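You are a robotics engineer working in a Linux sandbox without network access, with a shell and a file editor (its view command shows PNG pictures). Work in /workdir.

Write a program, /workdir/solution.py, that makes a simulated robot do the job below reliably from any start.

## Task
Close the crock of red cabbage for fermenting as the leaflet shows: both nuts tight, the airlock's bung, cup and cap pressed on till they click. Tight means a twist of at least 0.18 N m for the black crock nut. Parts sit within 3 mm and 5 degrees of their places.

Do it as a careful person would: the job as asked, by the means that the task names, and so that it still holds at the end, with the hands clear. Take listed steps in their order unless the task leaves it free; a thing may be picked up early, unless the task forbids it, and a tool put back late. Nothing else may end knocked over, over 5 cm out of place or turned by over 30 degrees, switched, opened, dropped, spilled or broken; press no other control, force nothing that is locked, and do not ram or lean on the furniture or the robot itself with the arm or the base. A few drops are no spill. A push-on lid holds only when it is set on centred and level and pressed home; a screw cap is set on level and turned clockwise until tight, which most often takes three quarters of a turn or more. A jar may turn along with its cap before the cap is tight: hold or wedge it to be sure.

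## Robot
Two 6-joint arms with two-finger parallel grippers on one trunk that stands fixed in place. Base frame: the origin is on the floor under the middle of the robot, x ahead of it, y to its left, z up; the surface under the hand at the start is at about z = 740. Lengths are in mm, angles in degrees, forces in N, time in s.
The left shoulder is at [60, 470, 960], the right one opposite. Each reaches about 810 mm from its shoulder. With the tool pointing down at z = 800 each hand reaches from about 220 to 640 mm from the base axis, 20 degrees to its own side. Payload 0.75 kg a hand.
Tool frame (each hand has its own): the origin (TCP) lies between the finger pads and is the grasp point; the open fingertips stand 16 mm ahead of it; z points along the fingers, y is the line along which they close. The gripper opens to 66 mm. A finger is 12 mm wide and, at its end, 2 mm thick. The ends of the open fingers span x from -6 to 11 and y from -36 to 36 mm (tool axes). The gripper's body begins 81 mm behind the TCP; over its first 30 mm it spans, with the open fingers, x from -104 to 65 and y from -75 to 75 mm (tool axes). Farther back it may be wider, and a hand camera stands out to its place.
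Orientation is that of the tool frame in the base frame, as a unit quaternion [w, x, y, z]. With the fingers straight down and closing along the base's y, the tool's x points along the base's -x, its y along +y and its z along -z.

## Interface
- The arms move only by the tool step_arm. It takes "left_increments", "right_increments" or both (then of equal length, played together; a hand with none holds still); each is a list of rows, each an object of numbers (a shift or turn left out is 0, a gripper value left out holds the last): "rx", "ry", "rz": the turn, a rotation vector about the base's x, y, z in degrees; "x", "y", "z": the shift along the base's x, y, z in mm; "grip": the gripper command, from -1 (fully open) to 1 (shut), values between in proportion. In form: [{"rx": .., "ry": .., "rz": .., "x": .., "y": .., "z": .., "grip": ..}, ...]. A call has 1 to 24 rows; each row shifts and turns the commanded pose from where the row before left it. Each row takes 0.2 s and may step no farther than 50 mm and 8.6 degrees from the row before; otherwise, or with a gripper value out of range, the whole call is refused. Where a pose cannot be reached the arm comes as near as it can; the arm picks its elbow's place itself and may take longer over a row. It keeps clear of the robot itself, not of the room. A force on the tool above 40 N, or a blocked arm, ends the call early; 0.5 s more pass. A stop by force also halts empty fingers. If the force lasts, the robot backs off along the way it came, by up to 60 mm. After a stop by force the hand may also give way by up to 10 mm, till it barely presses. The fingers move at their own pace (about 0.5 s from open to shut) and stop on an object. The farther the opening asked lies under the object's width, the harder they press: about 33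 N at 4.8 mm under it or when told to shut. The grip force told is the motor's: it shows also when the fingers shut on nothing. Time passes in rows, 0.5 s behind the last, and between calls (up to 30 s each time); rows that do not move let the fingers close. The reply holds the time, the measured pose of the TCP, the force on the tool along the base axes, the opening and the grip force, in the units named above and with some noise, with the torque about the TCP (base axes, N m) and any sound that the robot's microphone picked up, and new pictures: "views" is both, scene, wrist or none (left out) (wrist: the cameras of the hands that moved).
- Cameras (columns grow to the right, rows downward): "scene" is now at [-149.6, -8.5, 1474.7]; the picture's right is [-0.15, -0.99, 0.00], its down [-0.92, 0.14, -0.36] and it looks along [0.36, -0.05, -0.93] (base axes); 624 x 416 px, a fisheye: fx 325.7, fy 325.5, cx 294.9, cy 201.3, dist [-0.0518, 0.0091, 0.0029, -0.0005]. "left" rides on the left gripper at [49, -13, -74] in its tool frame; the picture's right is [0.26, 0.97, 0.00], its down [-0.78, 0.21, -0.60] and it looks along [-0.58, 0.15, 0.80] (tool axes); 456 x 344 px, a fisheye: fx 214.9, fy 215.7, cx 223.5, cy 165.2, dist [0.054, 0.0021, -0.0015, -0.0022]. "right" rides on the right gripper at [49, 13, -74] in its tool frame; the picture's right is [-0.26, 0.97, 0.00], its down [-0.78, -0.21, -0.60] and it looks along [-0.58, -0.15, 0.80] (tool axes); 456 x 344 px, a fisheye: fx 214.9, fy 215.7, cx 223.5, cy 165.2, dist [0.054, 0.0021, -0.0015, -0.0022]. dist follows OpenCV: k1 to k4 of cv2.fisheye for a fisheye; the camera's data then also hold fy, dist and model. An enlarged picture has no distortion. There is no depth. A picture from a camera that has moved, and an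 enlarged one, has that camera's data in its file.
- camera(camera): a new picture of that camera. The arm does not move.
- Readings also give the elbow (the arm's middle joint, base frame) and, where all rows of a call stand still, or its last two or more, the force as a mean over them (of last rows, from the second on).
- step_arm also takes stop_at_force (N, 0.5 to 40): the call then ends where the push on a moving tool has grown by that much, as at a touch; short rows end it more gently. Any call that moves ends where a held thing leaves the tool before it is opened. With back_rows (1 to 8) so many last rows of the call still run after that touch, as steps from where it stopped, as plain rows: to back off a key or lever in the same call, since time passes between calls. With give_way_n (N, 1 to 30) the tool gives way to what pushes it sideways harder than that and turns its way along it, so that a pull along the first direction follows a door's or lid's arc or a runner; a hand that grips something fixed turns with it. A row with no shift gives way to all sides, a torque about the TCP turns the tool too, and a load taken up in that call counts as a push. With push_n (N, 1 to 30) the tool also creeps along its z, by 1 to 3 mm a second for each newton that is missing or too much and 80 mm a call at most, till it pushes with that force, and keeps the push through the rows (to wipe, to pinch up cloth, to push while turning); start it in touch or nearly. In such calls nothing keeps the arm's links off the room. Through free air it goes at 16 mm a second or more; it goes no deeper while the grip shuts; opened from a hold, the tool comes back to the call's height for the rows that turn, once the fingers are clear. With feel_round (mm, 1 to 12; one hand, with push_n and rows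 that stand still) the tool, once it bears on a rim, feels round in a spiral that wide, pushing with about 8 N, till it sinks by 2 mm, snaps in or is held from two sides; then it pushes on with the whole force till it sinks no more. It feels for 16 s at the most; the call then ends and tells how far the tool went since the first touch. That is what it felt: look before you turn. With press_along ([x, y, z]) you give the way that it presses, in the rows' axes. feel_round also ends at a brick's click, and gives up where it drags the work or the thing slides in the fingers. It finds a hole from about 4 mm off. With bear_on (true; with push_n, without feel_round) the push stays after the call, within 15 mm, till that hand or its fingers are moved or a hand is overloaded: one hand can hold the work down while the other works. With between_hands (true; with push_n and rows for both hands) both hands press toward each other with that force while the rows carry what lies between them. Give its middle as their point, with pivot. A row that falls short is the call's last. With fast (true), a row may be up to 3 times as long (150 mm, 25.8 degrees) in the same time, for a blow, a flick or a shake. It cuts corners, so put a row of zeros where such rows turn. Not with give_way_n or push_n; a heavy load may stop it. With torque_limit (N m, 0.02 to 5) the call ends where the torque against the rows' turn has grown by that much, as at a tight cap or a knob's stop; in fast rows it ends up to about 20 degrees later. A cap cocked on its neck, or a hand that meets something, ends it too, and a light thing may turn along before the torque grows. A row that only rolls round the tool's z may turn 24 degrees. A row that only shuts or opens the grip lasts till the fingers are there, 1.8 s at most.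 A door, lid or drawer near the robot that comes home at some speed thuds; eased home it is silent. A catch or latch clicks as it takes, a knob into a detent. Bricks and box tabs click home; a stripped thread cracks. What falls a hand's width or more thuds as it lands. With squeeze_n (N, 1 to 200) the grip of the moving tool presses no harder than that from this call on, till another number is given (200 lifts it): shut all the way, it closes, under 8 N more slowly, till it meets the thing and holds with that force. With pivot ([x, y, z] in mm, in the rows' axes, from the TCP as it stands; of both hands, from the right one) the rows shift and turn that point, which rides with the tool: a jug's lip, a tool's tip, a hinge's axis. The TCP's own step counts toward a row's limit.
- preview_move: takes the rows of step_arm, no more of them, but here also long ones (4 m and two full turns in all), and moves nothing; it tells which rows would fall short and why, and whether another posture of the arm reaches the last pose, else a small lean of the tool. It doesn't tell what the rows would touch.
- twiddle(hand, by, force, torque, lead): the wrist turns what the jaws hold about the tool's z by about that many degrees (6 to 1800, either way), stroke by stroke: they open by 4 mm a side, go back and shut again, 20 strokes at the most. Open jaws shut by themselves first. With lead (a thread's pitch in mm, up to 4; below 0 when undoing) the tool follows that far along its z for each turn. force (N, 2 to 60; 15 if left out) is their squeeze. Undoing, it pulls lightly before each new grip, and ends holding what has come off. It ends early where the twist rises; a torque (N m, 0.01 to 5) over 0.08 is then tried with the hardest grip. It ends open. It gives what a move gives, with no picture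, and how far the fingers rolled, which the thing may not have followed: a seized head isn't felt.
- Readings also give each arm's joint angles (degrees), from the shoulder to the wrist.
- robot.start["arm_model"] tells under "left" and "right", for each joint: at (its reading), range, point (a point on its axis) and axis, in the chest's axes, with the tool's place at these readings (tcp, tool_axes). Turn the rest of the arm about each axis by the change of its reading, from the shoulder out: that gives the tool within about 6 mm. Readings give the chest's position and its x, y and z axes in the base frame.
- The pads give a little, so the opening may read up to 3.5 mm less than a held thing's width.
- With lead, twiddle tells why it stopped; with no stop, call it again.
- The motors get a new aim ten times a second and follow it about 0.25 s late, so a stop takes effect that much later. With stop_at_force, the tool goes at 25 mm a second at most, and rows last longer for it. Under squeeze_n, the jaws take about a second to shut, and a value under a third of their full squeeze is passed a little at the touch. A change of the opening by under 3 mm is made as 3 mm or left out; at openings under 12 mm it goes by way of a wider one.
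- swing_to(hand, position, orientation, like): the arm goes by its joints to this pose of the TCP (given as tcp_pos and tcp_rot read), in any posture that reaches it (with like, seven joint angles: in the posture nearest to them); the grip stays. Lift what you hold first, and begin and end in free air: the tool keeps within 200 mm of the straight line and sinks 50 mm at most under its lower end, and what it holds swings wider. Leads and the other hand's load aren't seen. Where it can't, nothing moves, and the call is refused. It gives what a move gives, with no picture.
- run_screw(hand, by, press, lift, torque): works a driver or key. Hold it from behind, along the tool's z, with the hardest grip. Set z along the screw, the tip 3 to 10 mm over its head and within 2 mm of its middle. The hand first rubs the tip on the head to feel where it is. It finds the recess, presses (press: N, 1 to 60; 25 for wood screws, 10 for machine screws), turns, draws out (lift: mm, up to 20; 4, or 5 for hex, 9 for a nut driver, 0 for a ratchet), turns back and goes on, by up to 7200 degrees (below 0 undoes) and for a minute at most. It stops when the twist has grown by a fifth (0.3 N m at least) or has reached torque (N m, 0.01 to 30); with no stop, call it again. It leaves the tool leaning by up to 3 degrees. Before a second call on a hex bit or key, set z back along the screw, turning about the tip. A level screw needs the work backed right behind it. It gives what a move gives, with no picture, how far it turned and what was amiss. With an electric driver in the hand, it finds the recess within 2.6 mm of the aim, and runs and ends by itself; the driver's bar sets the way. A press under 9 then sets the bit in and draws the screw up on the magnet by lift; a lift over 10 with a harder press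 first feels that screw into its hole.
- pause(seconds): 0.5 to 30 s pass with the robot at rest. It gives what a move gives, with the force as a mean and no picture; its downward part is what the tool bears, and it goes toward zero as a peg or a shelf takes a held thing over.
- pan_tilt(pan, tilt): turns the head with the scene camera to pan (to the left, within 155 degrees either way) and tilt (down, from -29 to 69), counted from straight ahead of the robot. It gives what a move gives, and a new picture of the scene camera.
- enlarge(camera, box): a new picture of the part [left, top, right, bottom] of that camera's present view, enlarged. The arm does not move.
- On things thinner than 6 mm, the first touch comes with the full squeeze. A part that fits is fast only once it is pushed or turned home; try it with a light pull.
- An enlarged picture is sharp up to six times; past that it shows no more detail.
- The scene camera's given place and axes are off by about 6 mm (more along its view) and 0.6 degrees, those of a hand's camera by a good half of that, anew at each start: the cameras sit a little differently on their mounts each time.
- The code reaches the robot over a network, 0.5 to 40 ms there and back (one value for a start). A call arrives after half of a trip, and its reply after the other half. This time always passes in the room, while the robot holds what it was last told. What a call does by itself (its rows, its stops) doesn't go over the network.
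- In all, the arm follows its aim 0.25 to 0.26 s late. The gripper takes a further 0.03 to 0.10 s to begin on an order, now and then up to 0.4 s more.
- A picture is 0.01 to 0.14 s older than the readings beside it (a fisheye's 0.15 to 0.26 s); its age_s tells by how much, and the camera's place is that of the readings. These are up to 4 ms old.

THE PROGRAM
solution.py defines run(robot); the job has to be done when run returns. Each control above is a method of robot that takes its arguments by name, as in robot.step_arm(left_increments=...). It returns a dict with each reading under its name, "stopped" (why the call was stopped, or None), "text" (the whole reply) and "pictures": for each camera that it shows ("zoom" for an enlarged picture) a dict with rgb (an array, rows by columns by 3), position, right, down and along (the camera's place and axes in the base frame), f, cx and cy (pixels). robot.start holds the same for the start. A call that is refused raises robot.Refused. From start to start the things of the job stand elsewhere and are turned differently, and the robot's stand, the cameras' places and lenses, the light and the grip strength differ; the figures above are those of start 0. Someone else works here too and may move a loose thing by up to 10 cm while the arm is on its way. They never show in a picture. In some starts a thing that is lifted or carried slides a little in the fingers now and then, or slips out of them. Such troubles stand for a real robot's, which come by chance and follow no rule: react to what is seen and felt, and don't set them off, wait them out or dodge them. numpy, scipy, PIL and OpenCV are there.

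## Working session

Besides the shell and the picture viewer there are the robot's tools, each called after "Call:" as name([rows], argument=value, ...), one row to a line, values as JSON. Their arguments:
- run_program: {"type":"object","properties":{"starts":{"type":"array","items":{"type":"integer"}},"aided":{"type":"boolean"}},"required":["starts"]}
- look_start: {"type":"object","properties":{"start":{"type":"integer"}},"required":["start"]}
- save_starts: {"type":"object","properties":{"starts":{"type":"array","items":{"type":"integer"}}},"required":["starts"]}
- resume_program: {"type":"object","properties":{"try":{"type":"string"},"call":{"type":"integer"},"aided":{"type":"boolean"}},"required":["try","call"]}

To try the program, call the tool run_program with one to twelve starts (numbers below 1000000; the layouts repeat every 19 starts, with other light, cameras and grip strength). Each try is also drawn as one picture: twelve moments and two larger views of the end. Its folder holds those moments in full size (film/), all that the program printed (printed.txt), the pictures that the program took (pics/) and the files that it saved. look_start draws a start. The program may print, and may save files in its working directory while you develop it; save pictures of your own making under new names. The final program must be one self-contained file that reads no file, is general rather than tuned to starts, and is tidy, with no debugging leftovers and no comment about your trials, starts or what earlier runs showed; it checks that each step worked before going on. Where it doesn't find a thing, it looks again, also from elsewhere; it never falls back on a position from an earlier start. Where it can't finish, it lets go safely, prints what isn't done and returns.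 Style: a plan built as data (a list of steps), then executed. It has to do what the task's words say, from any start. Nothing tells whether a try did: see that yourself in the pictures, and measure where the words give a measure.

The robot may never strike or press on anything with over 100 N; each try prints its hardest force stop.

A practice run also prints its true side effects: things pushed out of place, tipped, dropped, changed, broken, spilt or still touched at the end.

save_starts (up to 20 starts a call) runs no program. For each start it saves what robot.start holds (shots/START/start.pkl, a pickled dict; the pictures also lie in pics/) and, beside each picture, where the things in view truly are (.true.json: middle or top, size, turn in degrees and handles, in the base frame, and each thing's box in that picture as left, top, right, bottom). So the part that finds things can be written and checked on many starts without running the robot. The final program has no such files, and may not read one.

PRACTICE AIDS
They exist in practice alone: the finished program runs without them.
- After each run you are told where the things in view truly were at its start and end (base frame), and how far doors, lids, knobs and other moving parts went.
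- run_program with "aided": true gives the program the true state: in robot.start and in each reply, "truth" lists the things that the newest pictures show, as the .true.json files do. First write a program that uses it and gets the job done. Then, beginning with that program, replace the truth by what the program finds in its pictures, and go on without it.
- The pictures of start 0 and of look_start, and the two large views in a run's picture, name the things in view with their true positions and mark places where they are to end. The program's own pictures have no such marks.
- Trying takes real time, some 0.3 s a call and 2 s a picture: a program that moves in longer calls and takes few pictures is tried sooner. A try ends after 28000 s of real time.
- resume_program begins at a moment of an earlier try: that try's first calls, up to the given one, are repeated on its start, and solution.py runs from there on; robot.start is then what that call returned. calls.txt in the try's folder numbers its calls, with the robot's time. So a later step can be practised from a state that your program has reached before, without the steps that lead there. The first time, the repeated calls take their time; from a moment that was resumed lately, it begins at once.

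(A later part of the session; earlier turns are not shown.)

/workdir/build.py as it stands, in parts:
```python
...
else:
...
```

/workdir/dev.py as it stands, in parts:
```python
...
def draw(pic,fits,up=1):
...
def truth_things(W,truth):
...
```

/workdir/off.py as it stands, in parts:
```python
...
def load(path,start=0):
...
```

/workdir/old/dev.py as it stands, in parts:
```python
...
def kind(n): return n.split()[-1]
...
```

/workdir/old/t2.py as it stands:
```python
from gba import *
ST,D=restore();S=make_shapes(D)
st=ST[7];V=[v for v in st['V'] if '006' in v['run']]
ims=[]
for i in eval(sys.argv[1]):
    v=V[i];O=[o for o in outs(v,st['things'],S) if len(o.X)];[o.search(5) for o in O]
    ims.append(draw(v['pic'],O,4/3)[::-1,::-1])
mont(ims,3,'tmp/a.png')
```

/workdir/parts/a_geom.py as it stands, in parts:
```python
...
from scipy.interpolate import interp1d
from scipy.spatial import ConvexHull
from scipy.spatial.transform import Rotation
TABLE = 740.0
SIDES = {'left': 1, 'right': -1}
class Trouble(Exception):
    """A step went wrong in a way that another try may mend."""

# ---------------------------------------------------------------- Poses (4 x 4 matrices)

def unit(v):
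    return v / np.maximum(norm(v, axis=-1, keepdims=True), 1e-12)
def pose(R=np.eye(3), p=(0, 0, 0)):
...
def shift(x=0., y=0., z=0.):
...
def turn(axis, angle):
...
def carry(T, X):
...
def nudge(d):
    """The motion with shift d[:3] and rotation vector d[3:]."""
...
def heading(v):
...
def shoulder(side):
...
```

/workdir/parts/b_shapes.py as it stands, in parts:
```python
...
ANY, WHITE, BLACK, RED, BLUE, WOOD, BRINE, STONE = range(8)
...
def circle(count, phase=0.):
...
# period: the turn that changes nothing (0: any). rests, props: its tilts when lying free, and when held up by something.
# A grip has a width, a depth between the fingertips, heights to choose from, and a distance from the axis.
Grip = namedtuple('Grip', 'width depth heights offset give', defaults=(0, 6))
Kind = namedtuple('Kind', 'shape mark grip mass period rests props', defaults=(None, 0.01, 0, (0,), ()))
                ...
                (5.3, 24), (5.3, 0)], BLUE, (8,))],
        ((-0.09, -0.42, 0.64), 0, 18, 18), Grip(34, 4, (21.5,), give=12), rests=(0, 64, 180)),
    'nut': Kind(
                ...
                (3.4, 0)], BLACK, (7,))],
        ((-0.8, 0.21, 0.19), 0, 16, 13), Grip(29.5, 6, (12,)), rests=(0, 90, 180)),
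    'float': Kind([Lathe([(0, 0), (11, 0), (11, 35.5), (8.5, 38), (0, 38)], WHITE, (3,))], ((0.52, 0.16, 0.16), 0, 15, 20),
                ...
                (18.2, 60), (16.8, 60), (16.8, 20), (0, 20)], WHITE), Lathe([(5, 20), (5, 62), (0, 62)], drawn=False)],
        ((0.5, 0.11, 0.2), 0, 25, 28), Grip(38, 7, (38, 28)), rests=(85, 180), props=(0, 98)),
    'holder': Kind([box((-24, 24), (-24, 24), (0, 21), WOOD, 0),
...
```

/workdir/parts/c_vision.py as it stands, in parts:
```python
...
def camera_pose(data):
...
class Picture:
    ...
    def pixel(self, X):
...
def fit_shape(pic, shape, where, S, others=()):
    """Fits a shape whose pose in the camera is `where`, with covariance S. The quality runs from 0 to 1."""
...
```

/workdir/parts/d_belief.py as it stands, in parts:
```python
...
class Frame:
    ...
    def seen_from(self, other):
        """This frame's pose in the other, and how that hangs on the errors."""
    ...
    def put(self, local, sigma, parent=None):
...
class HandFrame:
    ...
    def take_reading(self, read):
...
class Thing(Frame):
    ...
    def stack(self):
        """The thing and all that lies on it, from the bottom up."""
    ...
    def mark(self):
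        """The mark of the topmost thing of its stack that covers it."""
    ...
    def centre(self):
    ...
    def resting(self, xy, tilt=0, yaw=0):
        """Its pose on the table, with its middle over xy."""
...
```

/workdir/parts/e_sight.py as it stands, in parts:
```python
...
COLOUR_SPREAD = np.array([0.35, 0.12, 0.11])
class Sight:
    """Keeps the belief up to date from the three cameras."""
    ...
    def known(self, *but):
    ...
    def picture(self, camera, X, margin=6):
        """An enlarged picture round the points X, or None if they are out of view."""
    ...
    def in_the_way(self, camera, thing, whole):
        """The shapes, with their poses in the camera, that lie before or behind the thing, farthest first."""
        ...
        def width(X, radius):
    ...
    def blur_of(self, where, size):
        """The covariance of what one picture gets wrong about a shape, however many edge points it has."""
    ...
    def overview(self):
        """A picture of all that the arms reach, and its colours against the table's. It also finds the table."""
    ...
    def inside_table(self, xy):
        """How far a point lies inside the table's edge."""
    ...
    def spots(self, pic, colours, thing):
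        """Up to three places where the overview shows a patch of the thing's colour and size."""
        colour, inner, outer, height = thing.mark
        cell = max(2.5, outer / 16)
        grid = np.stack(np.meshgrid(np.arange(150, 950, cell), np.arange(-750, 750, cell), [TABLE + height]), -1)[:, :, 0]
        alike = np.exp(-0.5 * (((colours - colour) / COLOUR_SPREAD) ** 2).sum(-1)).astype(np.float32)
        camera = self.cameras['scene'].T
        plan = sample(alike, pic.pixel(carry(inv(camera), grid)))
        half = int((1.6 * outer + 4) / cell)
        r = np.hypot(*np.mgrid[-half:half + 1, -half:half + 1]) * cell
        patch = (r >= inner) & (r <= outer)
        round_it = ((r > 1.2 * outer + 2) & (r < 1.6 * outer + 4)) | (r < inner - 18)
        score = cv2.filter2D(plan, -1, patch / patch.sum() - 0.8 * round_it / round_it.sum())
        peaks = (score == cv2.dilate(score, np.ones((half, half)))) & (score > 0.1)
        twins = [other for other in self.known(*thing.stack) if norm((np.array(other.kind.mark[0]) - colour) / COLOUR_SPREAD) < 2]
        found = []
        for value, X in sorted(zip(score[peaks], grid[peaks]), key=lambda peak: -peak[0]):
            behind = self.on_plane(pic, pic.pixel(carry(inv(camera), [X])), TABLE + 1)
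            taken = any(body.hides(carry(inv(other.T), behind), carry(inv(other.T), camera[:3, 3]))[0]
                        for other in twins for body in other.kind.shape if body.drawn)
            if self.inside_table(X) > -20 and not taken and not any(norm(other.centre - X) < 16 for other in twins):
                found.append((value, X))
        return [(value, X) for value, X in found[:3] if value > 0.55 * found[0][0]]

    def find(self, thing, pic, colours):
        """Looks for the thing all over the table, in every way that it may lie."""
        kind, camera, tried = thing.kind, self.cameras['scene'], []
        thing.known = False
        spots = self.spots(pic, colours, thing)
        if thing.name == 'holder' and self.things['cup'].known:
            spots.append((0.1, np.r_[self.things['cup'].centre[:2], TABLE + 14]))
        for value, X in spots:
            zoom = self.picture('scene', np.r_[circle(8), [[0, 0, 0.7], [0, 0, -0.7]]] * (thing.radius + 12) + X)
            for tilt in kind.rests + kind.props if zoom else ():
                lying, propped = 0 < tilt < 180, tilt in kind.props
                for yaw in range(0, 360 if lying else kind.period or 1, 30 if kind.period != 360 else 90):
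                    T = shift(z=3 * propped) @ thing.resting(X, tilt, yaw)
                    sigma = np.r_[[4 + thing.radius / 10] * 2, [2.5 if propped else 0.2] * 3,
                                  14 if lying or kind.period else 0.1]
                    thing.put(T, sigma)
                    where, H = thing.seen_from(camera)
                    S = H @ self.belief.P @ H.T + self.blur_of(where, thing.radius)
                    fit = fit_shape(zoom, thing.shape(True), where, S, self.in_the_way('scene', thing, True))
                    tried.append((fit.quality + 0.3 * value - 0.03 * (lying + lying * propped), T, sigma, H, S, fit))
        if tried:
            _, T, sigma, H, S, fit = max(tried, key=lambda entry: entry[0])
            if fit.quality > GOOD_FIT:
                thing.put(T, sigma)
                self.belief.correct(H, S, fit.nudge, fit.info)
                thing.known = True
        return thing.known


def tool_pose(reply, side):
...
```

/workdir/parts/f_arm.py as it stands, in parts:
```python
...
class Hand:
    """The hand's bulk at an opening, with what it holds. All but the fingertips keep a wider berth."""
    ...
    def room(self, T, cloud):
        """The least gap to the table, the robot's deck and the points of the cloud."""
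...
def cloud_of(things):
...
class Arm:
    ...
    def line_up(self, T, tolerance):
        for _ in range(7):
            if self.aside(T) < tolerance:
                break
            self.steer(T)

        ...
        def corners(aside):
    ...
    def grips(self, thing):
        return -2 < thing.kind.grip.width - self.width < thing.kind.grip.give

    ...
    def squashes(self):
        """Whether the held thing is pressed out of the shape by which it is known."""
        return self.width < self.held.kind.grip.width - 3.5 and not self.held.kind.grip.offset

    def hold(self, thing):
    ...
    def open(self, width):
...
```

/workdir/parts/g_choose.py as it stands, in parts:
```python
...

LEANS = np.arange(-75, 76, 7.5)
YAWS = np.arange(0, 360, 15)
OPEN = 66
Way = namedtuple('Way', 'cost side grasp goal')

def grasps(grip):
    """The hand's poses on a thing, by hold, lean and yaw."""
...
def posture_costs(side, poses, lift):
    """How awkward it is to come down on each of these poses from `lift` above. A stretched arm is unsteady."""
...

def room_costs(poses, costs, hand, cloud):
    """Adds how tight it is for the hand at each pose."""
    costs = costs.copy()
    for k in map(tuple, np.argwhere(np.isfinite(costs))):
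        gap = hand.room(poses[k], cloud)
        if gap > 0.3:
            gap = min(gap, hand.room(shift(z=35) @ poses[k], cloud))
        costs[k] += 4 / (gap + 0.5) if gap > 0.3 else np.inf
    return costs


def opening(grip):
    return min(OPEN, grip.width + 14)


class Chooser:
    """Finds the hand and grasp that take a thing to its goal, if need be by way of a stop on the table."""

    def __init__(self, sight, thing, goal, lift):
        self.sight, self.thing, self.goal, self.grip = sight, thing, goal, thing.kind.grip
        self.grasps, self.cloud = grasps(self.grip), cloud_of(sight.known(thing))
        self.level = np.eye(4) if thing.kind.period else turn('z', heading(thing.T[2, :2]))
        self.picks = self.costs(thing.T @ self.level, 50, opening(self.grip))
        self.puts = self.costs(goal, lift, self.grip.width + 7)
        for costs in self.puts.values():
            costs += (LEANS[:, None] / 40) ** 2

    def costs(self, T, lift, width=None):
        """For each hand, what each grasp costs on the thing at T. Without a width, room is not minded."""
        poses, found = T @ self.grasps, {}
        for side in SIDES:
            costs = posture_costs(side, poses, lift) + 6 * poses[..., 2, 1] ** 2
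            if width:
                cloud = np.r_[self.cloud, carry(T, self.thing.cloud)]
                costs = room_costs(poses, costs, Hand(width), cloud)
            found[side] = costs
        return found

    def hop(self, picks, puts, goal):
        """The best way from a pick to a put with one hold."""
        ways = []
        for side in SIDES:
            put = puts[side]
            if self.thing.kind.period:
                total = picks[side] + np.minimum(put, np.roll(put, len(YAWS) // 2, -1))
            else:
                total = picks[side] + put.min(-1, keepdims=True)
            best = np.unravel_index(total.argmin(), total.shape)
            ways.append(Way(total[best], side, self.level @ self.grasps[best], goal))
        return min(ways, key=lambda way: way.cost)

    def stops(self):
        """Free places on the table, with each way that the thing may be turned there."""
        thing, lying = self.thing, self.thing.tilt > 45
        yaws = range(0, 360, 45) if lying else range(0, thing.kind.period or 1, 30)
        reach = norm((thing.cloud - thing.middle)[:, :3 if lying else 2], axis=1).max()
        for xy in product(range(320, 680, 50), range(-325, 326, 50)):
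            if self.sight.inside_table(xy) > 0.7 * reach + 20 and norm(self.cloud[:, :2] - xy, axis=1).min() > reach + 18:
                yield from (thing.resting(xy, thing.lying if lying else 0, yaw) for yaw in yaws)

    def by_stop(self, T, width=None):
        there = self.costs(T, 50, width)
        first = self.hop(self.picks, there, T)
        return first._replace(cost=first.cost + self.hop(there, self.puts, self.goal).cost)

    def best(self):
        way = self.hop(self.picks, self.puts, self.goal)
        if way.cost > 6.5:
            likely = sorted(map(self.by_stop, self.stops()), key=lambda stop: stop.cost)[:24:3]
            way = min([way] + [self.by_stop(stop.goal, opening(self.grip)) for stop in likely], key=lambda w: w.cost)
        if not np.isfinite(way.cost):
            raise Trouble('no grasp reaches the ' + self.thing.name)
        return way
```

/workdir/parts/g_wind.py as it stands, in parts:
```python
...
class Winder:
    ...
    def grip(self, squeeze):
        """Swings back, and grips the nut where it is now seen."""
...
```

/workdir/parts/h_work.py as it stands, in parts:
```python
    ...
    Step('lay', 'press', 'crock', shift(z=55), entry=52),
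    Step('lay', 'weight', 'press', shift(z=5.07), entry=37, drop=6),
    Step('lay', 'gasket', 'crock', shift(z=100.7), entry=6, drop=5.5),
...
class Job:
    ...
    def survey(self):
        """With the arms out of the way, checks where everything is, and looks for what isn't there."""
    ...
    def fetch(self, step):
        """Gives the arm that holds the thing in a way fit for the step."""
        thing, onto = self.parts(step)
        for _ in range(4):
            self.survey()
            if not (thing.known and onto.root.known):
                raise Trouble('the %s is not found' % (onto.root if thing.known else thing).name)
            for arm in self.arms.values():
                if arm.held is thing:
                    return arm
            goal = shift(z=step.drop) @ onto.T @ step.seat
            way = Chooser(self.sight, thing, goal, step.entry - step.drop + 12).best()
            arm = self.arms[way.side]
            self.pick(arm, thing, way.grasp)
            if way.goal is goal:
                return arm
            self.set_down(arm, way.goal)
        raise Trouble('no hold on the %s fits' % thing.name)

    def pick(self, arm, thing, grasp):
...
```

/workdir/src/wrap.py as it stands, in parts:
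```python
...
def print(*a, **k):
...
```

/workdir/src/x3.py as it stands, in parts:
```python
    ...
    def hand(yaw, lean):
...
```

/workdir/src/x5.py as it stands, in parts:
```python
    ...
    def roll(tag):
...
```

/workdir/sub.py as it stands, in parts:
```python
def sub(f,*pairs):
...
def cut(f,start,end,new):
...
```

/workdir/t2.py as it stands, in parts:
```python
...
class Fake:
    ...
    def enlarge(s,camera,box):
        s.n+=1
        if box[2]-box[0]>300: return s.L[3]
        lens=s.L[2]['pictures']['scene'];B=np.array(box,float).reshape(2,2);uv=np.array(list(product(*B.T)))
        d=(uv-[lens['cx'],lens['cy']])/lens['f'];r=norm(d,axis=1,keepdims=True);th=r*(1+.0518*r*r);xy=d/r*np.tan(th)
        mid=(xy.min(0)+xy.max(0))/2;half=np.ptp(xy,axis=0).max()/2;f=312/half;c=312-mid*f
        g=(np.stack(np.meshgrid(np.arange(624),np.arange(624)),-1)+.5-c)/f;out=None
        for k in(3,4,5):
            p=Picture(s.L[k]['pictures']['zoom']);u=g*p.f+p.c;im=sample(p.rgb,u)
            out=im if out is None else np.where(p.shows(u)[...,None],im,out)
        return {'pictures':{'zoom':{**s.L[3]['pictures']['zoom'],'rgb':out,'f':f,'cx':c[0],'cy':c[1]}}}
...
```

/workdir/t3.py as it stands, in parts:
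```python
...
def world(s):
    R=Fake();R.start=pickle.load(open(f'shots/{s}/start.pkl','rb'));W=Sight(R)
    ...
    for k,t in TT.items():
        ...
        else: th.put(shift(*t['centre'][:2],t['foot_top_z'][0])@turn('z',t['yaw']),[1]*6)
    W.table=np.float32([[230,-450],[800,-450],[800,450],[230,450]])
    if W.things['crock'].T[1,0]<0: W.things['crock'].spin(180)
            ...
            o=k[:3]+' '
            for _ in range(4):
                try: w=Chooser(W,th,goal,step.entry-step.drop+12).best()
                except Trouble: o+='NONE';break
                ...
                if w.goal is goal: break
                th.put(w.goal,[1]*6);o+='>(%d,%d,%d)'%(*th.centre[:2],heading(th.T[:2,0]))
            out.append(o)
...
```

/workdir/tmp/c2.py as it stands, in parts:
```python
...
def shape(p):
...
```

```bash
cd /workdir && sed -i 's/exec python3/OMP_NUM_THREADS=1 OPENBLAS_NUM_THREADS=1 exec python3/' py && cat py && ./py - <<'EOF'
import pickle,glob,numpy as np
for d in sorted(glob.glob('runs/035_*')):
    f=sorted(glob.glob(d+'/state_*'))[0];S=pickle.load(open(f,'rb'));print(d,S['table'].round(0).tolist())
EOF
cat > tmp/h1.py <<'EOF'
import sys
src=open('t2.py').read().split('ims=[]')[0];exec(src)
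ims=[]
for s in (27,29,24,33):
    L=pickle.load(open(f'runs/010_start{s}/log.pkl','rb'));R=Fake(L);W=Sight(R);W.cameras['scene'].local=camera_pose(L[2]['pictures']['scene'])
    for h in SIDES: W.hands[h].take_reading(tool_pose(L[1],h))
    TT=truth_things(W,L[2]['truth']);pic,col=W.overview()
    for k in ('crock','lid','cap','cup'): W.find(W.things[k],pic,col)
    th=W.things['holder'];print(s,TT['holder']['centre'],W.spots(pic,col,th),W.things['cup'].centre,TT['cup']['centre'])
    t=TT['holder'];th.put(th.resting(t['centre'],0,t['yaw']),(3,3,.2,.2,.2,3))
    z=W.picture('scene',carry(th.T,th.cloud)+0,15);cam=W.cameras['scene']
    where,H=th.seen_from(cam);S=H@W.belief.P@H.T+W.blur_of(where,th.radius)
    fit=fit_shape(z,th.shape(True),where,S,W.in_the_way('scene',th,True));print(fit.quality,fit.nudge)
    ims.append(draw(z,[(fit,where@nudge(fit.nudge))]))
cv2.imwrite('tmp/h1.png',np.hstack([cv2.resize(i,(400,400)) for i in ims])[...,::-1])
EOF
./py tmp/h1.py
```

```text
#!/bin/bash
PYTHONPATH=$PYTHONPATH:/workdir OMP_NUM_THREADS=1 OPENBLAS_NUM_THREADS=1 exec python3 "$@"
runs/035_start0 [[269.0, -335.0], [806.0, -342.0], [816.0, 352.0], [279.0, 360.0]]
runs/035_start1 [[276.0, 368.0], [277.0, -326.0], [813.0, -325.0], [813.0, 368.0]]
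runs/035_start11 [[286.0, 309.0], [291.0, -387.0], [825.0, -383.0], [820.0, 313.0]]
runs/035_start4 [[337.0, 443.0], [337.0, -266.0], [905.0, -266.0], [904.0, 444.0]]
runs/035_start6 [[226.0, 410.0], [228.0, -280.0], [759.0, -278.0], [757.0, 411.0]]
runs/035_start7 [[276.0, -319.0], [802.0, -319.0], [803.0, 365.0], [276.0, 365.0]]
runs/035_start8 [[276.0, -225.0], [816.0, -231.0], [823.0, 470.0], [284.0, 476.0]]
runs/035_start9 [[230.0, -168.0], [765.0, -177.0], [777.0, 521.0], [242.0, 530.0]]Traceback (most recent call last):
  File "/workdir/tmp/h1.py", line 9, in <module>
    th=W.things['holder'];print(s,TT['holder']['centre'],W.spots(pic,col,th),W.things['cup'].centre,TT['cup']['centre'])
                                  ~~^^^^^^^^^^
KeyError: 'holder'
```

View /workdir/tmp/h1.png

```text
The path /workdir/tmp/h1.png does not exist. Please provide a valid path.
```

```bash
cd /workdir && cp -r parts old/parts_ctx8a && cat > tmp/e1.py <<'EOF'
from sub import *
sub('parts/a_geom.py',("from scipy.spatial import ConvexHull","from scipy.spatial import ConvexHull, cKDTree"))
sub('parts/b_shapes.py',
("""# A grip has a width, a depth between the fingertips, heights to choose from, and a distance from the axis.
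Grip = namedtuple('Grip', 'width depth heights offset give', defaults=(0, 6))""",
"""# A grip has a width, a depth between the fingertips, heights to choose from, and a distance from the axis. The jaws
# may shut by `give` more than the width. Heights past the second are good only for a move on the table.
Grip = namedtuple('Grip', 'width depth heights offset give soft', defaults=(0, 6, False))"""),
("Grip(34, 4, (21.5,), give=12)","Grip(34, 4, (21.5,), give=12, soft=True)"),
("Grip(38, 7, (38, 28))","Grip(41, 7, (38, 28, 51), give=9)"))
sub('parts/f_arm.py',
("return -2 < thing.kind.grip.width - self.width < thing.kind.grip.give","return -4 < thing.kind.grip.width - self.width < thing.kind.grip.give"),
("return self.width < self.held.kind.grip.width - 3.5 and not self.held.kind.grip.offset","return self.held.kind.grip.soft and self.width < self.held.kind.grip.width - 3.5"))
sub('parts/g_choose.py',
("""            costs += (LEANS[:, None] / 40) ** 2
""","""            costs += (LEANS[:, None] / 40) ** 2
            costs[2:] = np.inf
"""))
cut('parts/g_choose.py','    def costs(self, T','    def hop(self','''    def costs(self, T, lift, width=None, extra=0):
        """For each hand, what each grasp costs on the thing at T. Without a width, room is not minded."""
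        poses, found = T @ self.grasps, {}
        for side in SIDES:
            costs = posture_costs(side, poses, lift) + 6 * poses[..., 2, 1] ** 2 + extra
            if width:
                cloud = np.r_[self.cloud, carry(T, self.thing.cloud)]
                costs = room_costs(poses, costs, Hand(width), cloud)
            found[side] = costs
        return found

''')
cut('parts/g_choose.py','    def stops(self','\n\n# ------------' if False else '    def best(self','''    def stops(self, tilt):
        """Free places on the table that a hand fit to pick and a hand fit to put can reach, each with its tightness."""
        thing, found = self.thing, []
        places = np.array([xy for xy in product(range(260, 720, 12), range(-400, 400, 12))
                           if self.sight.inside_table(xy) > thing.radius / 2 + 20])
        for costs in (self.picks, self.puts):
            places = places[np.any([(norm(places - shoulder(side)[:2], axis=1) < 745) & np.isfinite(costs[side].min())
                                    for side in SIDES], 0)]
        others = cKDTree(self.cloud[:, :2])
        for yaw in range(0, 360 if tilt else thing.kind.period or 1, 30) if len(places) else ():
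            T = thing.resting((0, 0), tilt, yaw)
            plan = carry(T, thing.cloud)[:, :2]
            plan = plan[np.unique((plan / 10).round(), axis=0, return_index=True)[1]]
            gaps = others.query(places[:, None] + plan, distance_upper_bound=60)[0].min(1)
            found += [(shift(*xy) @ T, 8 / (gap - 8)) for xy, gap in zip(places, gaps) if gap > 11]
        return [found[k] for k in np.random.default_rng(0).permutation(len(found))[:900]]

    def by_stop(self, T, tightness, width=None, extra=0):
        there = self.costs(T, 50, width, extra)
        first = self.hop(self.picks, there, T)
        return first._replace(cost=first.cost + tightness + self.hop(there, self.puts, self.goal).cost)

''')
sub('parts/g_choose.py',
("""            likely = sorted(map(self.by_stop, self.stops()), key=lambda stop: stop.cost)[:24:3]
            way = min([way] + [self.by_stop(stop.goal, opening(self.grip)) for stop in likely], key=lambda w: w.cost)
""","""            tilt, width = self.thing.lying if self.thing.tilt > 45 else 0, opening(self.grip)
            alone = self.thing.resting((600, 0), tilt)
            bare = room_costs(alone @ self.grasps, np.zeros(self.grasps.shape[:3]), Hand(width), carry(alone, self.thing.cloud))
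            likely = sorted(self.stops(tilt), key=lambda stop: self.by_stop(*stop, extra=bare).cost)[:36:3]
            way = min([way] + [self.by_stop(*stop, width) for stop in likely], key=lambda way: way.cost)
"""))
sub('parts/e_sight.py',("0.03 * (lying + lying * propped)","0.03 * (bool(tilt) + lying * propped)"))
sub('t3.py',("    W.table=np.float32([[230,-450],[800,-450],[800,450],[230,450]])","    c=TT['crock']['centre'];W.table=np.float32([[-240,-345],[290,-345],[290,345],[-240,345]])+np.float32(c[:2])"))
EOF
cat sub.py; ./py tmp/e1.py && (time ./py t3.py 2 4 8 13 14 lid press float > tmp/o1.txt & ./py t3.py 5 10 12 0 cup press float lid > tmp/o2.txt; wait; cat tmp/o1.txt tmp/o2.txt)
```

```text
def sub(f,*pairs):
    f='/workdir/parts/'+f+'.py' if '/' not in f else f
    s=open(f).read()
    for a,b in pairs:
        assert s.count(a)==1,(f,s.count(a),a); s=s.replace(a,b)
    open(f,'w').write(s)
def cut(f,start,end,new):
    f='/workdir/parts/'+f+'.py' if '/' not in f else f
    s=open(f).read();assert s.count(start)==1,(s.count(start),start);i=s.index(start);j=s.index(end,i+1) if end else len(s)
    open(f,'w').write(s[:i]+new+s[j:])Traceback (most recent call last):
  File "/workdir/tmp/e1.py", line 64, in <module>
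    sub('t3.py',("    W.table=np.float32([[230,-450],[800,-450],[800,450],[230,450]])","    c=TT['crock']['centre'];W.table=np.float32([[-240,-345],[290,-345],[290,345],[-240,345]])+np.float32(c[:2])"))
    ~~~^^^^^^^^^^^^^^^^^^^^^^^^^^^^^^^^^^^^^^^^^^^^^^^^^^^^^^^^^^^^^^^^^^^^^^^^^^^^^^^^^^^^^^^^^^^^^^^^^^^^^^^^^^^^^^^^^^^^^^^^^^^^^^^^^^^^^^^^^^^^^^^^^^^^^^^^^^^^^^^^^^^^^^^^^^^^^^^^^^^^^^^^^^^^^^^^^^^
  File "/workdir/sub.py", line 3, in sub
    s=open(f).read()
      ~~~~^^^
FileNotFoundError: [Errno 2] No such file or directory: '/workdir/parts/t3.py.py'
```

```bash
cd /workdir && ./py - <<'EOF'
from sub import *
sub('./t3.py',("    W.table=np.float32([[230,-450],[800,-450],[800,450],[230,450]])","    c=TT['crock']['centre'];W.table=np.float32([[-240,-345],[290,-345],[290,345],[-240,345]])+np.float32(c[:2])"))
EOF
time (./py t3.py 2 4 8 13 14 lid press float > tmp/o1.txt 2>&1 & ./py t3.py 5 10 12 0 cup press float lid > tmp/o2.txt 2>&1; wait); cat tmp/o1.txt tmp/o2.txt
```

```text
2 6 pre l2.1/15 lid NONE flo l2.1/23
4 19 pre l2.8/30 lid r13.4/23>(572,-184,119)r9.2/53 flo l3.0/38
8 21 pre l2.0/15 lid r11.9/23>(560,-148,29)r8.7/53 flo l2.1/23
13 24 pre l1.6/0 lid r7.9/7>(416,-76,90)l4.3/30 flo l1.8/15
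14 17 pre l1.9/-7 lid l7.2/-45 flo l2.3/30
5 43 pre l7.7/38 lid r4.0/30 cup r5.5/75>(464,-352,-59)r3.1/45 flo r3.3/30
10 18 pre l2.4/23 lid r6.5/45 cup NONE flo l2.6/30
12 19 pre NONE lid r6.8/-45 cup r3.8/45 flo r3.7/45
0 7 pre l3.1/30 lid r5.2/45 cup r4.0/45 flo r4.0/-45
real	1m28.332s
user	2m53.448s
sys	0m0.521s
```

```bash
cd /workdir && cat > tmp/plan.py <<'EOF'
from t3 import *
ims=[]
for s in map(int,sys.argv[1:]):
    W,TT=world(s);im=np.full((420,520,3),255,np.uint8);c=TT['crock']['centre']
    def px(p): p=np.asarray(p);return np.stack([260-(p[...,1]-c[1])*.7,220-(p[...,0]-c[0])*.7],-1).astype(np.int32)
    cv2.polylines(im,[px(W.table)],True,(0,150,0))
    for side in SIDES:
        for r,col in((680,(200,200,255)),(735,(100,100,255))): cv2.polylines(im,[px(circle(200)*r+shoulder(side))],True,col)
    for t in W.known():
        for p in px(carry(t.T,t.cloud)): cv2.circle(im,tuple(map(int,p)),1,(90,90,90) if t.name not in('press','gasket','weight') else (220,220,220),-1)
        cv2.putText(im,t.name[:3],tuple(map(int,px(t.centre))),0,.45,(255,0,0),1)
    cv2.putText(im,str(s),(5,20),0,.7,(0,0,0),2);ims.append(im)
cv2.imwrite('tmp/plan.png',np.vstack([np.hstack(ims[i:i+2]) for i in range(0,len(ims),2)]))
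EOF
./py tmp/plan.py 2 4 8 12 10 5
```

```text
(no output)
```

View /workdir/tmp/plan.png

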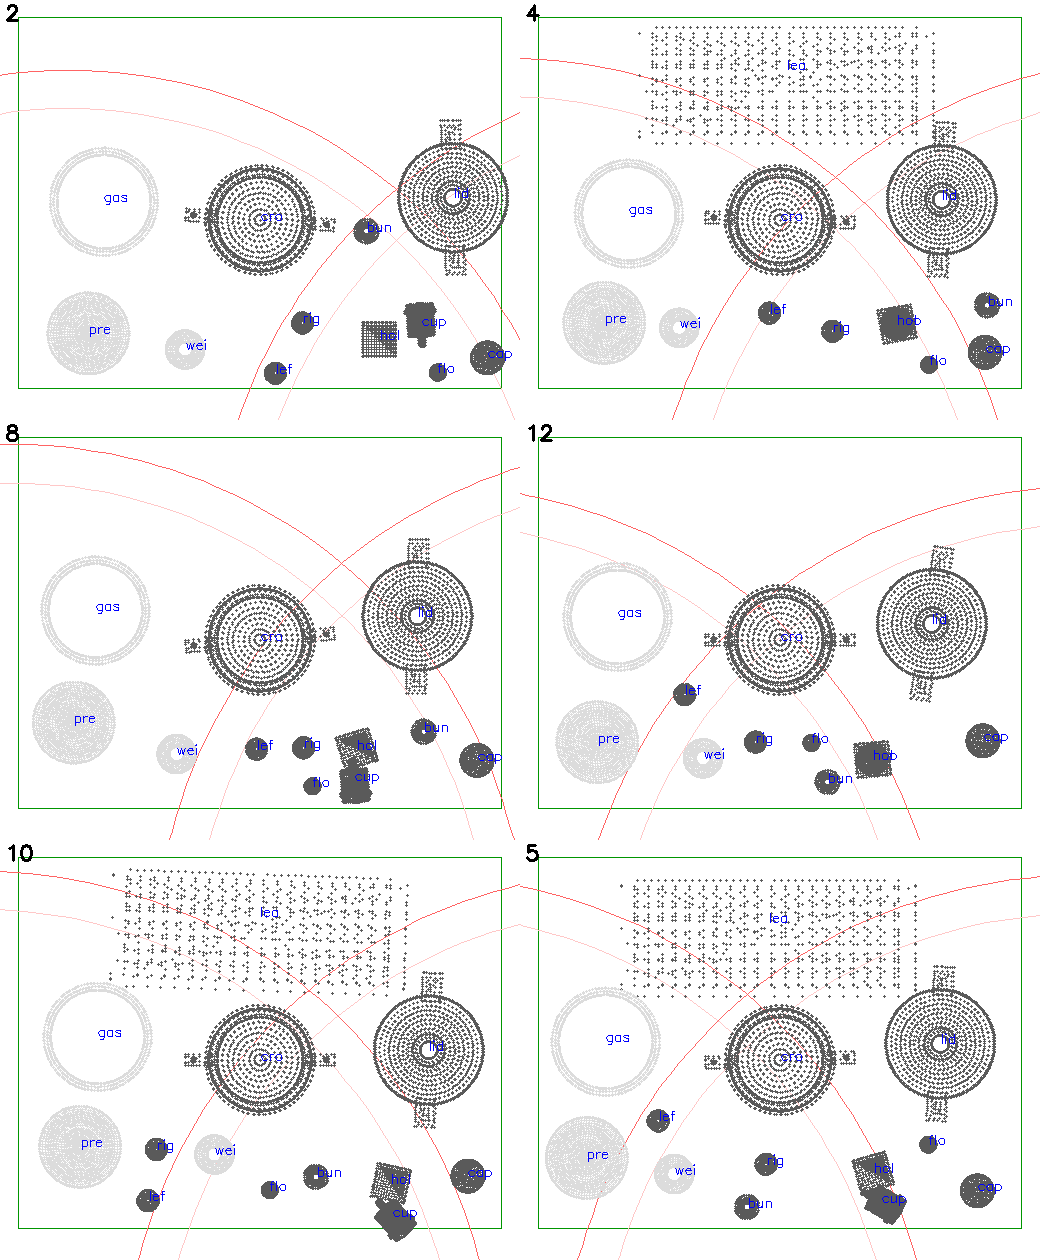

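```bash
cd /workdir && cat > tmp/c10.py <<'EOF'
from t3 import *
W,TT=world(10);th=W.things['cup'];print(TT['cup'],TT['holder'])
C=Chooser(W,th,shift(*W.things['crock'].T[:2,3],873),28)
for side in SIDES:
    P=th.T@C.level@C.grasps;pc=posture_costs(side,P,50)
    print(side,np.isfinite(C.picks[side]).sum(),C.picks[side].min(),np.isfinite(pc).sum())
    for h in range(3):
      for l in (0,1,19,20):
        for y in (0,12):
            if np.isfinite(pc[h,l,y]): print(h,LEANS[l],YAWS[y],pc[h,l,y].round(1),P[h,l,y][:3,2],Hand(55).room(P[h,l,y],C.cloud),Hand(55).room(P[h,l,y],carry(th.T,th.cloud)))
EOF
./py tmp/c10.py
```

```text
{'name': 'airlock cup', 'centre': [301.0, -119.0, 761.0], 'size': [44.0, 44.0, 62.0], 'yaw': -138.0, 'tilt': 102, 'foot_top_z': [729.0, 793.0], 'box': [262, 122, 281, 145]} {'name': 'airlock holder', 'centre': [349.0, -117.0, 750.0], 'size': [48.0, 48.0, 21.0], 'yaw': -102.0, 'tilt': 0, 'foot_top_z': [740.0, 761.0], 'box': [255, 111, 275, 132]}
left 0 inf 9
right 0 inf 294
```

```bash
cd /workdir && cat > tmp/e1.py <<'EOF'
from sub import *
sub('g_choose',("LEANS = np.arange(-75, 76, 7.5)","LEANS = np.arange(-105, 106, 7.5)"),
("Way = namedtuple('Way', 'cost side grasp goal')","Way = namedtuple('Way', 'cost side thing grasp goal')\nStop = namedtuple('Stop', 'T cost blockers')"))
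cut('g_choose','class Chooser:',None,'''class Chooser:
    """Finds the hand and grasp that take a thing to its goal, if need be by way of a stop on the table."""

    def __init__(self, sight, thing, goal, lift):
        self.sight, self.thing, self.goal, self.grip = sight, thing, goal, thing.kind.grip
        self.grasps, self.tilt = grasps(self.grip), thing.lying if thing.tilt > 45 else 0
        self.level = np.eye(4) if thing.kind.period else turn('z', heading(thing.T[2, :2]))
        self.picks = self.costs(thing.T @ self.level, 50, opening(self.grip))
        self.puts = self.costs(goal, lift, self.grip.width + 7, (LEANS[:, None] / 40) ** 2)
        for costs in self.puts.values():
            costs[2:] = np.inf

    def costs(self, T, lift, width=None, extra=0, gone=()):
        """For each hand, what each grasp costs on the thing at T. Without a width, room is not minded."""
        poses, found = T @ self.grasps, {}
        for side in SIDES:
            costs = posture_costs(side, poses, lift) + 6 * poses[..., 2, 1] ** 2 + extra
            if width:
                cloud = np.r_[cloud_of(self.sight.known(self.thing, *gone)), carry(T, self.thing.cloud)]
                costs = room_costs(poses, costs, Hand(width), cloud)
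            found[side] = costs
        return found

    def hop(self, picks, puts, goal):
        """The best way from a pick to a put with one hold."""
        ways = []
        for side in SIDES:
            put = puts[side]
            if self.thing.kind.period:
                total = picks[side] + np.minimum(put, np.roll(put, len(YAWS) // 2, -1))
            else:
                total = picks[side] + put.min(-1, keepdims=True)
            best = np.unravel_index(total.argmin(), total.shape)
            ways.append(Way(total[best], side, self.thing, self.level @ self.grasps[best], goal))
        return min(ways, key=lambda way: way.cost)

    def stops(self, reserved):
        """Places on the table that a hand fit to pick and one fit to put both reach. Much smaller things may make way."""
        thing, found = self.thing, []
        places = np.array([xy for xy in product(range(260, 720, 12), range(-400, 400, 12))
                           if self.sight.inside_table(xy) > thing.radius / 2 + 25])
        for costs in (self.picks, self.puts):
            places = places[np.any([(norm(places - shoulder(side)[:2], axis=1) < 745) & np.isfinite(costs[side].min())
                                    for side in SIDES], 0)]
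        small = [other for other in self.sight.known() if other.kind.grip and other.parent is None
                 and other.radius < 0.5 * thing.radius and not other.tilt > 45]
        clouds = [np.r_[cloud_of(self.sight.known(thing, *small)), reserved]] + [cloud_of([other]) for other in small]
        trees = [cKDTree(cloud[:, :2]) for cloud in clouds]
        for yaw in range(0, 360 if self.tilt else thing.kind.period or 1, 30) if len(places) else ():
            T = thing.resting((0, 0), self.tilt, yaw)
            plan = carry(T, thing.cloud)[:, :2]
            plan = plan[np.unique((plan / 10).round(), axis=0, return_index=True)[1]]
            gaps = np.array([tree.query(places[:, None] + plan, distance_upper_bound=60)[0].min(1) for tree in trees])
            for xy, gap in zip(places, gaps.T):
                blockers = [other for other, near in zip(small, gap[1:] <= 11) if near]
                if gap[0] > 11:
                    found.append(Stop(shift(*xy) @ T, 8 / (gap[gap > 11].min() - 8) + 2.5 * len(blockers), blockers))
        return [found[k] for k in np.random.default_rng(0).permutation(len(found))[:700]]

    def by_stop(self, stop, width=None, extra=0):
        there = self.costs(stop.T, 50, width, extra, stop.blockers)
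        first = self.hop(self.picks, there, stop.T)
        return first._replace(cost=first.cost + stop.cost + self.hop(there, self.puts, self.goal).cost)

    def detour(self, reserved=np.zeros((0, 3))):
        """The first move of the best way by a stop: that of the thing itself, or of another that has to make way."""
        alone, width = self.thing.resting((600, 0), self.tilt), opening(self.grip)
        bare = room_costs(alone @ self.grasps, np.zeros(self.grasps.shape[:3]), Hand(width), carry(alone, self.thing.cloud))
        likely = sorted(self.stops(reserved), key=lambda stop: self.by_stop(stop, extra=bare).cost)[:36:3]
        way, stop = min([(self.by_stop(stop, width), stop) for stop in likely], key=lambda pair: pair[0].cost,
                        default=(Way(np.inf, *[None] * 4), None))
        if np.isfinite(way.cost) and stop.blockers:
            taken = carry(stop.T @ np.diag([1.2, 1.2, 1, 1]), self.thing.cloud)
            first = Chooser(self.sight, stop.blockers[0], shift(*self.goal[:2, 3], TABLE + 170), 20).detour(taken)
            return first._replace(cost=way.cost if np.isfinite(first.cost) else np.inf)
        return way

    def best(self):
        way = self.hop(self.picks, self.puts, self.goal)
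        if way.cost > 6.5:
            way = min(way, self.detour(), key=lambda way: way.cost)
        if not np.isfinite(way.cost):
            raise Trouble('no grasp reaches the ' + self.thing.name)
        return way


''')
sub('h_work',("        for _ in range(4):\n            self.survey()","        for _ in range(7):\n            self.survey()"),("self.pick(arm, thing, way.grasp)","self.pick(arm, way.thing, way.grasp)"))
sub('./t3.py',("for _ in range(4):","for _ in range(7):"),("th.put(w.goal,[1]*6);o+='>(%d,%d,%d)'%(*th.centre[:2],heading(th.T[:2,0]))","w.thing.put(w.goal,[1]*6);o+='>%s(%d,%d,%d)'%(w.thing.name[:3],*w.thing.centre[:2],heading(w.thing.T[:2,0]))"))
EOF
./py tmp/e1.py && time (./py t3.py 2 4 8 13 14 lid press  > tmp/o1.txt 2>&1 & ./py t3.py 5 10 12 11 cup press gasket lid weight > tmp/o2.txt 2>&1; wait); cat tmp/o1.txt tmp/o2.txt
```

```text
2 20 pre l2.1/15 lid l14.5/53>bun(644,380,0)r12.0/-45>lid(560,-16,59)l6.1/45
4 20 pre l2.8/30 lid r13.4/23>lid(572,-184,119)r9.2/53
8 27 pre l2.0/15 lid r12.0/23>lid(560,-136,29)r8.7/53
13 25 pre l1.6/0 lid r7.9/7>lid(416,-76,90)l4.3/30
14 19 pre l1.9/-7 lid l7.2/-45
5 103 pre l6.4/23>wei(332,-76,0)l3.9/-7>pre(356,92,0)r2.2/30 wei r5.1/23 gas l5.6/-38 lid r4.0/30 cup r4.6/-75>cup(548,-304,119)r3.2/45
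10 50 pre l2.4/23 wei l3.0/15 gas l2.5/0 lid r6.5/45 cup r5.4/-83>cup(332,-16,180)l3.7/-45
12 100 pre l9.1/15>wei(380,-28,0)l6.6/0>pre(392,92,0)r4.9/30 wei NONE gas l6.6/45 lid r6.8/-45 cup r3.8/45
11 26 pre l5.8/30 wei r6.8/23 gas l5.0/-38 lid r4.5/30 cup r3.1/38
real	4m39.926s
user	6m27.976s
sys	0m0.629s
```

```bash
cd /workdir && cat > tmp/e1.py <<'EOF'
from sub import *
cut('g_choose','def room_costs(','def opening','''def room_costs(poses, costs, hand, cloud):
    """Adds how tight it is for the hand at each pose. As a last resort it may use up a little of its berth."""
    costs = np.where((poses[..., 2, :3] @ hand.corners.T + poses[..., 2, 3:]).min(-1) > TABLE + 0.5, costs, np.inf)
    for k in map(tuple, np.argwhere(np.isfinite(costs))):
        gap = hand.room(poses[k], cloud)
        if gap > -2:
            gap = min(gap, hand.room(shift(z=35) @ poses[k], cloud))
        costs[k] += 4 / (gap + 0.5) if gap > 0.3 else 6.5 - 5 * gap if gap > -2 else np.inf
    return costs


''')
sub('g_choose',("""        self.puts = self.costs(goal, lift, self.grip.width + 7, (LEANS[:, None] / 40) ** 2)
""","""        self.puts = self.costs(goal, lift, self.grip.width + 7, np.where(abs(LEANS) < 70, (LEANS / 40) ** 2, np.inf)[:, None])
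"""),
("8 / (gap[gap > 11].min() - 8) + 2.5 * len(blockers)","1.5 + 8 / (gap[gap > 11].min() - 8) + 2.5 * len(blockers)"))
sub('h_work',("entry=37, drop=6","entry=37, drop=11"))
EOF
./py tmp/e1.py; sed -i 's/L=pickle.load(open(f.runs\/010_start{s}\/log.pkl.,.rb.));/&/; s/TT=truth_things(W,L\[2\]\[.truth.\]);/TT=truth_things(W,[t for l in L for t in l.get("truth") or [] if "holder" in t["name"] or "cup" in t["name"]]+json.load(open(glob.glob(f"shots\/{s%19}\/pics\/*scene.true.json")[0]))["things"]);/' tmp/h1.py; ./py tmp/h1.py
```

```text
27 [360.0, -21.0, 750.0] [(np.float32(0.6811553), array([792.5,  80. , 754. ])), (np.float32(0.64193827), array([657.5, -45. , 754. ])), (np.float32(0.5988527), array([662.5, 275. , 754. ]))] [305.51 -23.45 768.61] [315.0, -18.0, 764.0]
0.6199800341854806 [ 3.03 -9.3   1.05 -0.09  0.02  0.16]
29 [349.0, -117.0, 750.0] [(np.float32(0.68785036), array([652.5, -87.5, 754. ])), (np.float32(0.6809967), array([787.5,  22.5, 754. ])), (np.float32(0.6039396), array([657.5, 227.5, 754. ]))] [ 289.89 -120.05  765.24] [301.0, -119.0, 761.0]
0.6622077377001959 [  4.19 -10.55   2.77  -0.02   0.01  -0.57]
24 [371.0, -180.0, 750.0] [(np.float32(0.70312047), array([790., -85., 754.])), (np.float32(0.5032821), array([ 797.5, -207.5,  754. ])), (np.float32(0.4521603), array([ 747.5, -195. ,  754. ]))] [ 319.46 -185.56  768.05] [329.0, -192.0, 764.0]
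0.7298700368694583 [-7.37 -4.98 -0.19 -0.01  0.03  0.01]
33 [316.0, 2.0, 750.0] [(np.float32(0.7035067), array([730. , 157.5, 754. ])), (np.float32(0.6358004), array([605.,  30., 754.])), (np.float32(0.5259637), array([605., 280., 754.]))] [278.82   3.54 773.88] [284.0, -6.0, 775.0]
0.5077671404198406 [-9.09 -5.93 -1.85 -0.07  0.03  1.03]
```

View /workdir/tmp/h1.png

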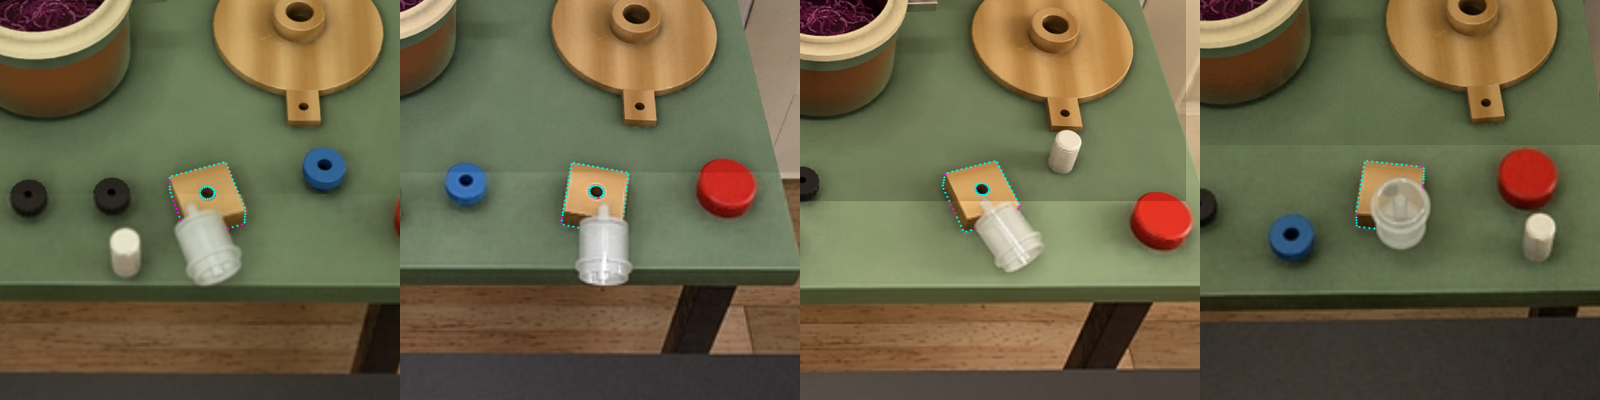

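```bash
cd /workdir && cat > tmp/e1.py <<'EOF'
from sub import *
sub('e_sight',("""        twins = [other for other in self.known(*thing.stack) if norm((np.array(other.kind.mark[0]) - colour) / COLOUR_SPREAD) < 2]
""","""        twins = [other for other in self.known(*thing.stack) if other.name == 'leaflet'
                 or norm((np.array(other.kind.mark[0]) - colour) / COLOUR_SPREAD) < 2]
"""),("for other in twins for body in other.kind.shape if body.drawn)","for other in twins for body in other.kind.shape if body.look != BRINE)"))
EOF
./py tmp/e1.py; time (./py t2.py > tmp/o1.txt 2>&1 & ./py t3.py 2 4 5 12 cup press gasket lid weight bung > tmp/o2.txt 2>&1; wait); cat tmp/o1.txt tmp/o2.txt
```

```text
t21 19 16 lea:1,0.4,? cro:1,0.9,7 lid:1,0.7,10 pre:1,0.9,5 gas:1,0.5,5 wei:1,0.7,7 cap:1,0.6,9 bun:1,0.7,9 lef:2,0.7,8 rig:1,0.7,9 flo:3,0.7,9 cup:2,0.8,10/85 hol:1,0.6,? 85
t22 19 15 lea:1,0.5,? cro:1,0.9,3 lid:1,0.7,6 pre:1,0.9,1 gas:1,0.6,2 wei:2,0.7,3 cap:1,0.6,6 bun:1,0.7,5 lef:2,0.6,4 rig:1,0.6,3 flo:3,0.7,3 cup:1,0.8,6/85 hol:1,0.6,? 85
t23 22 17 lea:1,0.3,? cro:1,0.8,8 lid:1,0.7,10 pre:1,0.8,5 gas:1,0.6,4 wei:3,0.7,5 cap:1,0.6,9 bun:1,0.7,10 lef:2,0.7,7 rig:1,0.6,7 flo:3,0.6,7 cup:1,0.7,5/3 hol:3,0.2,? 0
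t24 20 18 lea:1,0.3,? cro:3,0.1,NO lid:1,0.6,5 pre:1,0.8,9 gas:1,0.5,11 wei:1,0.7,9 cap:1,0.5,7 bun:1,0.6,10 lef:2,0.7,10 rig:1,0.7,8 flo:3,0.5,6 cup:1,0.8,11/96 hol:1,0.4,? 96
t27 20 18 lea:1,0.4,? cro:1,0.9,10 lid:1,0.7,12 pre:1,0.9,6 gas:1,0.6,5 wei:2,0.7,6 cap:1,0.6,11 bun:1,0.7,10 lef:2,0.7,8 rig:1,0.7,8 flo:3,0.7,8 cup:2,0.8,12/95 hol:1,0.5,? 96
t28 18 16 lea:1,0.4,? cro:1,0.9,2 lid:1,0.7,4 pre:1,0.9,2 gas:1,0.6,3 wei:1,0.7,1 cap:1,0.6,2 bun:1,0.7,2 lef:2,0.7,2 rig:1,0.6,2 flo:3,0.6,1 cup:1,0.8,2/85 hol:1,0.6,? 85
t29 19 15 lea:1,0.4,? cro:1,0.9,9 lid:1,0.8,11 pre:1,0.9,7 gas:1,0.6,8 wei:2,0.7,8 cap:1,0.6,9 bun:1,0.7,9 lef:2,0.7,9 rig:1,0.7,8 flo:3,0.7,8 cup:1,0.8,11/101 hol:1,0.6,? 102
t32 22 20 lea:1,0.4,? cro:1,0.9,4 lid:1,0.7,3 pre:1,0.9,9 gas:1,0.7,7 wei:2,0.7,6 cap:1,0.6,2 bun:1,0.7,3 lef:2,0.7,4 rig:1,0.7,6 flo:3,0.7,3 cup:2,0.8,9/3 hol:3,0.2,? 0
t33 22 18 lea:1,0.4,? cro:1,0.9,20 lid:1,0.7,19 pre:1,0.9,22 gas:1,0.6,23 wei:3,0.7,19 cap:1,0.6,17 bun:1,0.6,18 lef:2,0.6,20 rig:1,0.6,19 flo:3,0.7,16 cup:1,0.8,16/4 hol:3,0.3,? 4
t34 19 17 lea:1,0.4,? cro:1,0.8,9 lid:1,0.7,8 pre:1,0.9,9 gas:1,0.6,8 wei:2,0.7,8 cap:1,0.6,9 bun:1,0.6,8 lef:2,0.6,9 rig:1,0.6,10/180 flo:3,0.6,9 cup:1,0.7,8/85 hol:1,0.5,? 85
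2 34 pre l2.1/15 wei l2.3/15 gas l2.1/0 lid l16.0/53>bun(644,380,0)r13.5/-45>lid(560,-16,59)l6.1/45 bun l2.0/23 cup r7.7/75>cup(452,-76,90)l4.5/45
4 41 pre l2.8/30 wei l3.6/23 gas l3.3/15 lid r14.9/23>lid(572,-184,119)r9.2/53 bun r5.3/15>bun(380,8,0)l2.6/30 cup l2.7/38
5 58 pre l7.7/38 wei r5.3/23 gas l5.6/-38 lid r4.0/30 bun r2.6/30 cup r6.1/-75>cup(548,-304,119)r3.2/45
12 97 pre l10.6/15>wei(380,-28,0)l8.1/0>pre(392,92,0)r4.9/30 wei r9.2/30 gas l6.6/45 lid r6.8/-45 bun r3.7/38 cup r3.8/45
real	3m50.857s
user	6m30.061s
sys	0m7.580s
```

```bash
cd /workdir && cat > tmp/e1.py <<'EOF'
from sub import *
sub('e_sight',("pic.pixel(carry(inv(camera), [X])), TABLE + 1)","pic.pixel(carry(inv(camera), [X])), TABLE + max(1, height - 40))"),
("fit.quality + 0.3 * value - 0.03 * (bool(tilt) + lying * propped)","fit.quality + 0.3 * value - tilt / 2500 - 0.03 * lying * propped"))
sub('g_choose',("LEANS = np.arange(-105, 106, 7.5)","LEANS = np.arange(-180, 180, 7.5)"))
sub('b_shapes',("Grip(29.5, 6, (12,))","Grip(29.5, 6, (12, 13, 8))"))
EOF
./py tmp/e1.py; sed -i 's/^for f in sorted(glob.glob(.runs\/010_\*\/log.pkl.)):/for f in sorted(glob.glob("runs\/010_start%s\/log.pkl"%(sys.argv[1] if sys.argv[1:] else "*"))):/' t2.py; time (./py t2.py '?4' > tmp/o1.txt 2>&1 & ./py t3.py 0  > tmp/o2.txt 2>&1; wait); cat tmp/o1.txt tmp/o2.txt; python3 build.py v=1
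```

```text
t24 18 13 lea:1,0.3,? cro:1,0.7,8 lid:1,0.6,7 pre:1,0.8,10 gas:1,0.5,10 wei:1,0.7,9 cap:1,0.5,7 bun:1,0.6,10 lef:2,0.6,10 rig:1,0.6,8 flo:3,0.5,6 cup:1,0.8,10/96 hol:1,0.3,? 96
t34 19 14 lea:1,0.4,? cro:1,0.8,9 lid:1,0.7,8 pre:1,0.9,9 gas:1,0.6,8 wei:2,0.7,8 cap:1,0.6,9 bun:1,0.6,8 lef:2,0.6,9 rig:1,0.6,9 flo:3,0.6,10 cup:1,0.7,8/85 hol:1,0.5,? 85
0 16 pre l3.1/30 wei l4.4/30 gas l3.8/-22 lid r5.2/45 lef l1.9/15 rig r2.2/23 bun l2.8/38 cup r4.0/45 flo r4.0/-45 cap r4.8/45
1906 lines
real	0m27.451s
user	0m42.386s
sys	0m1.424s
```

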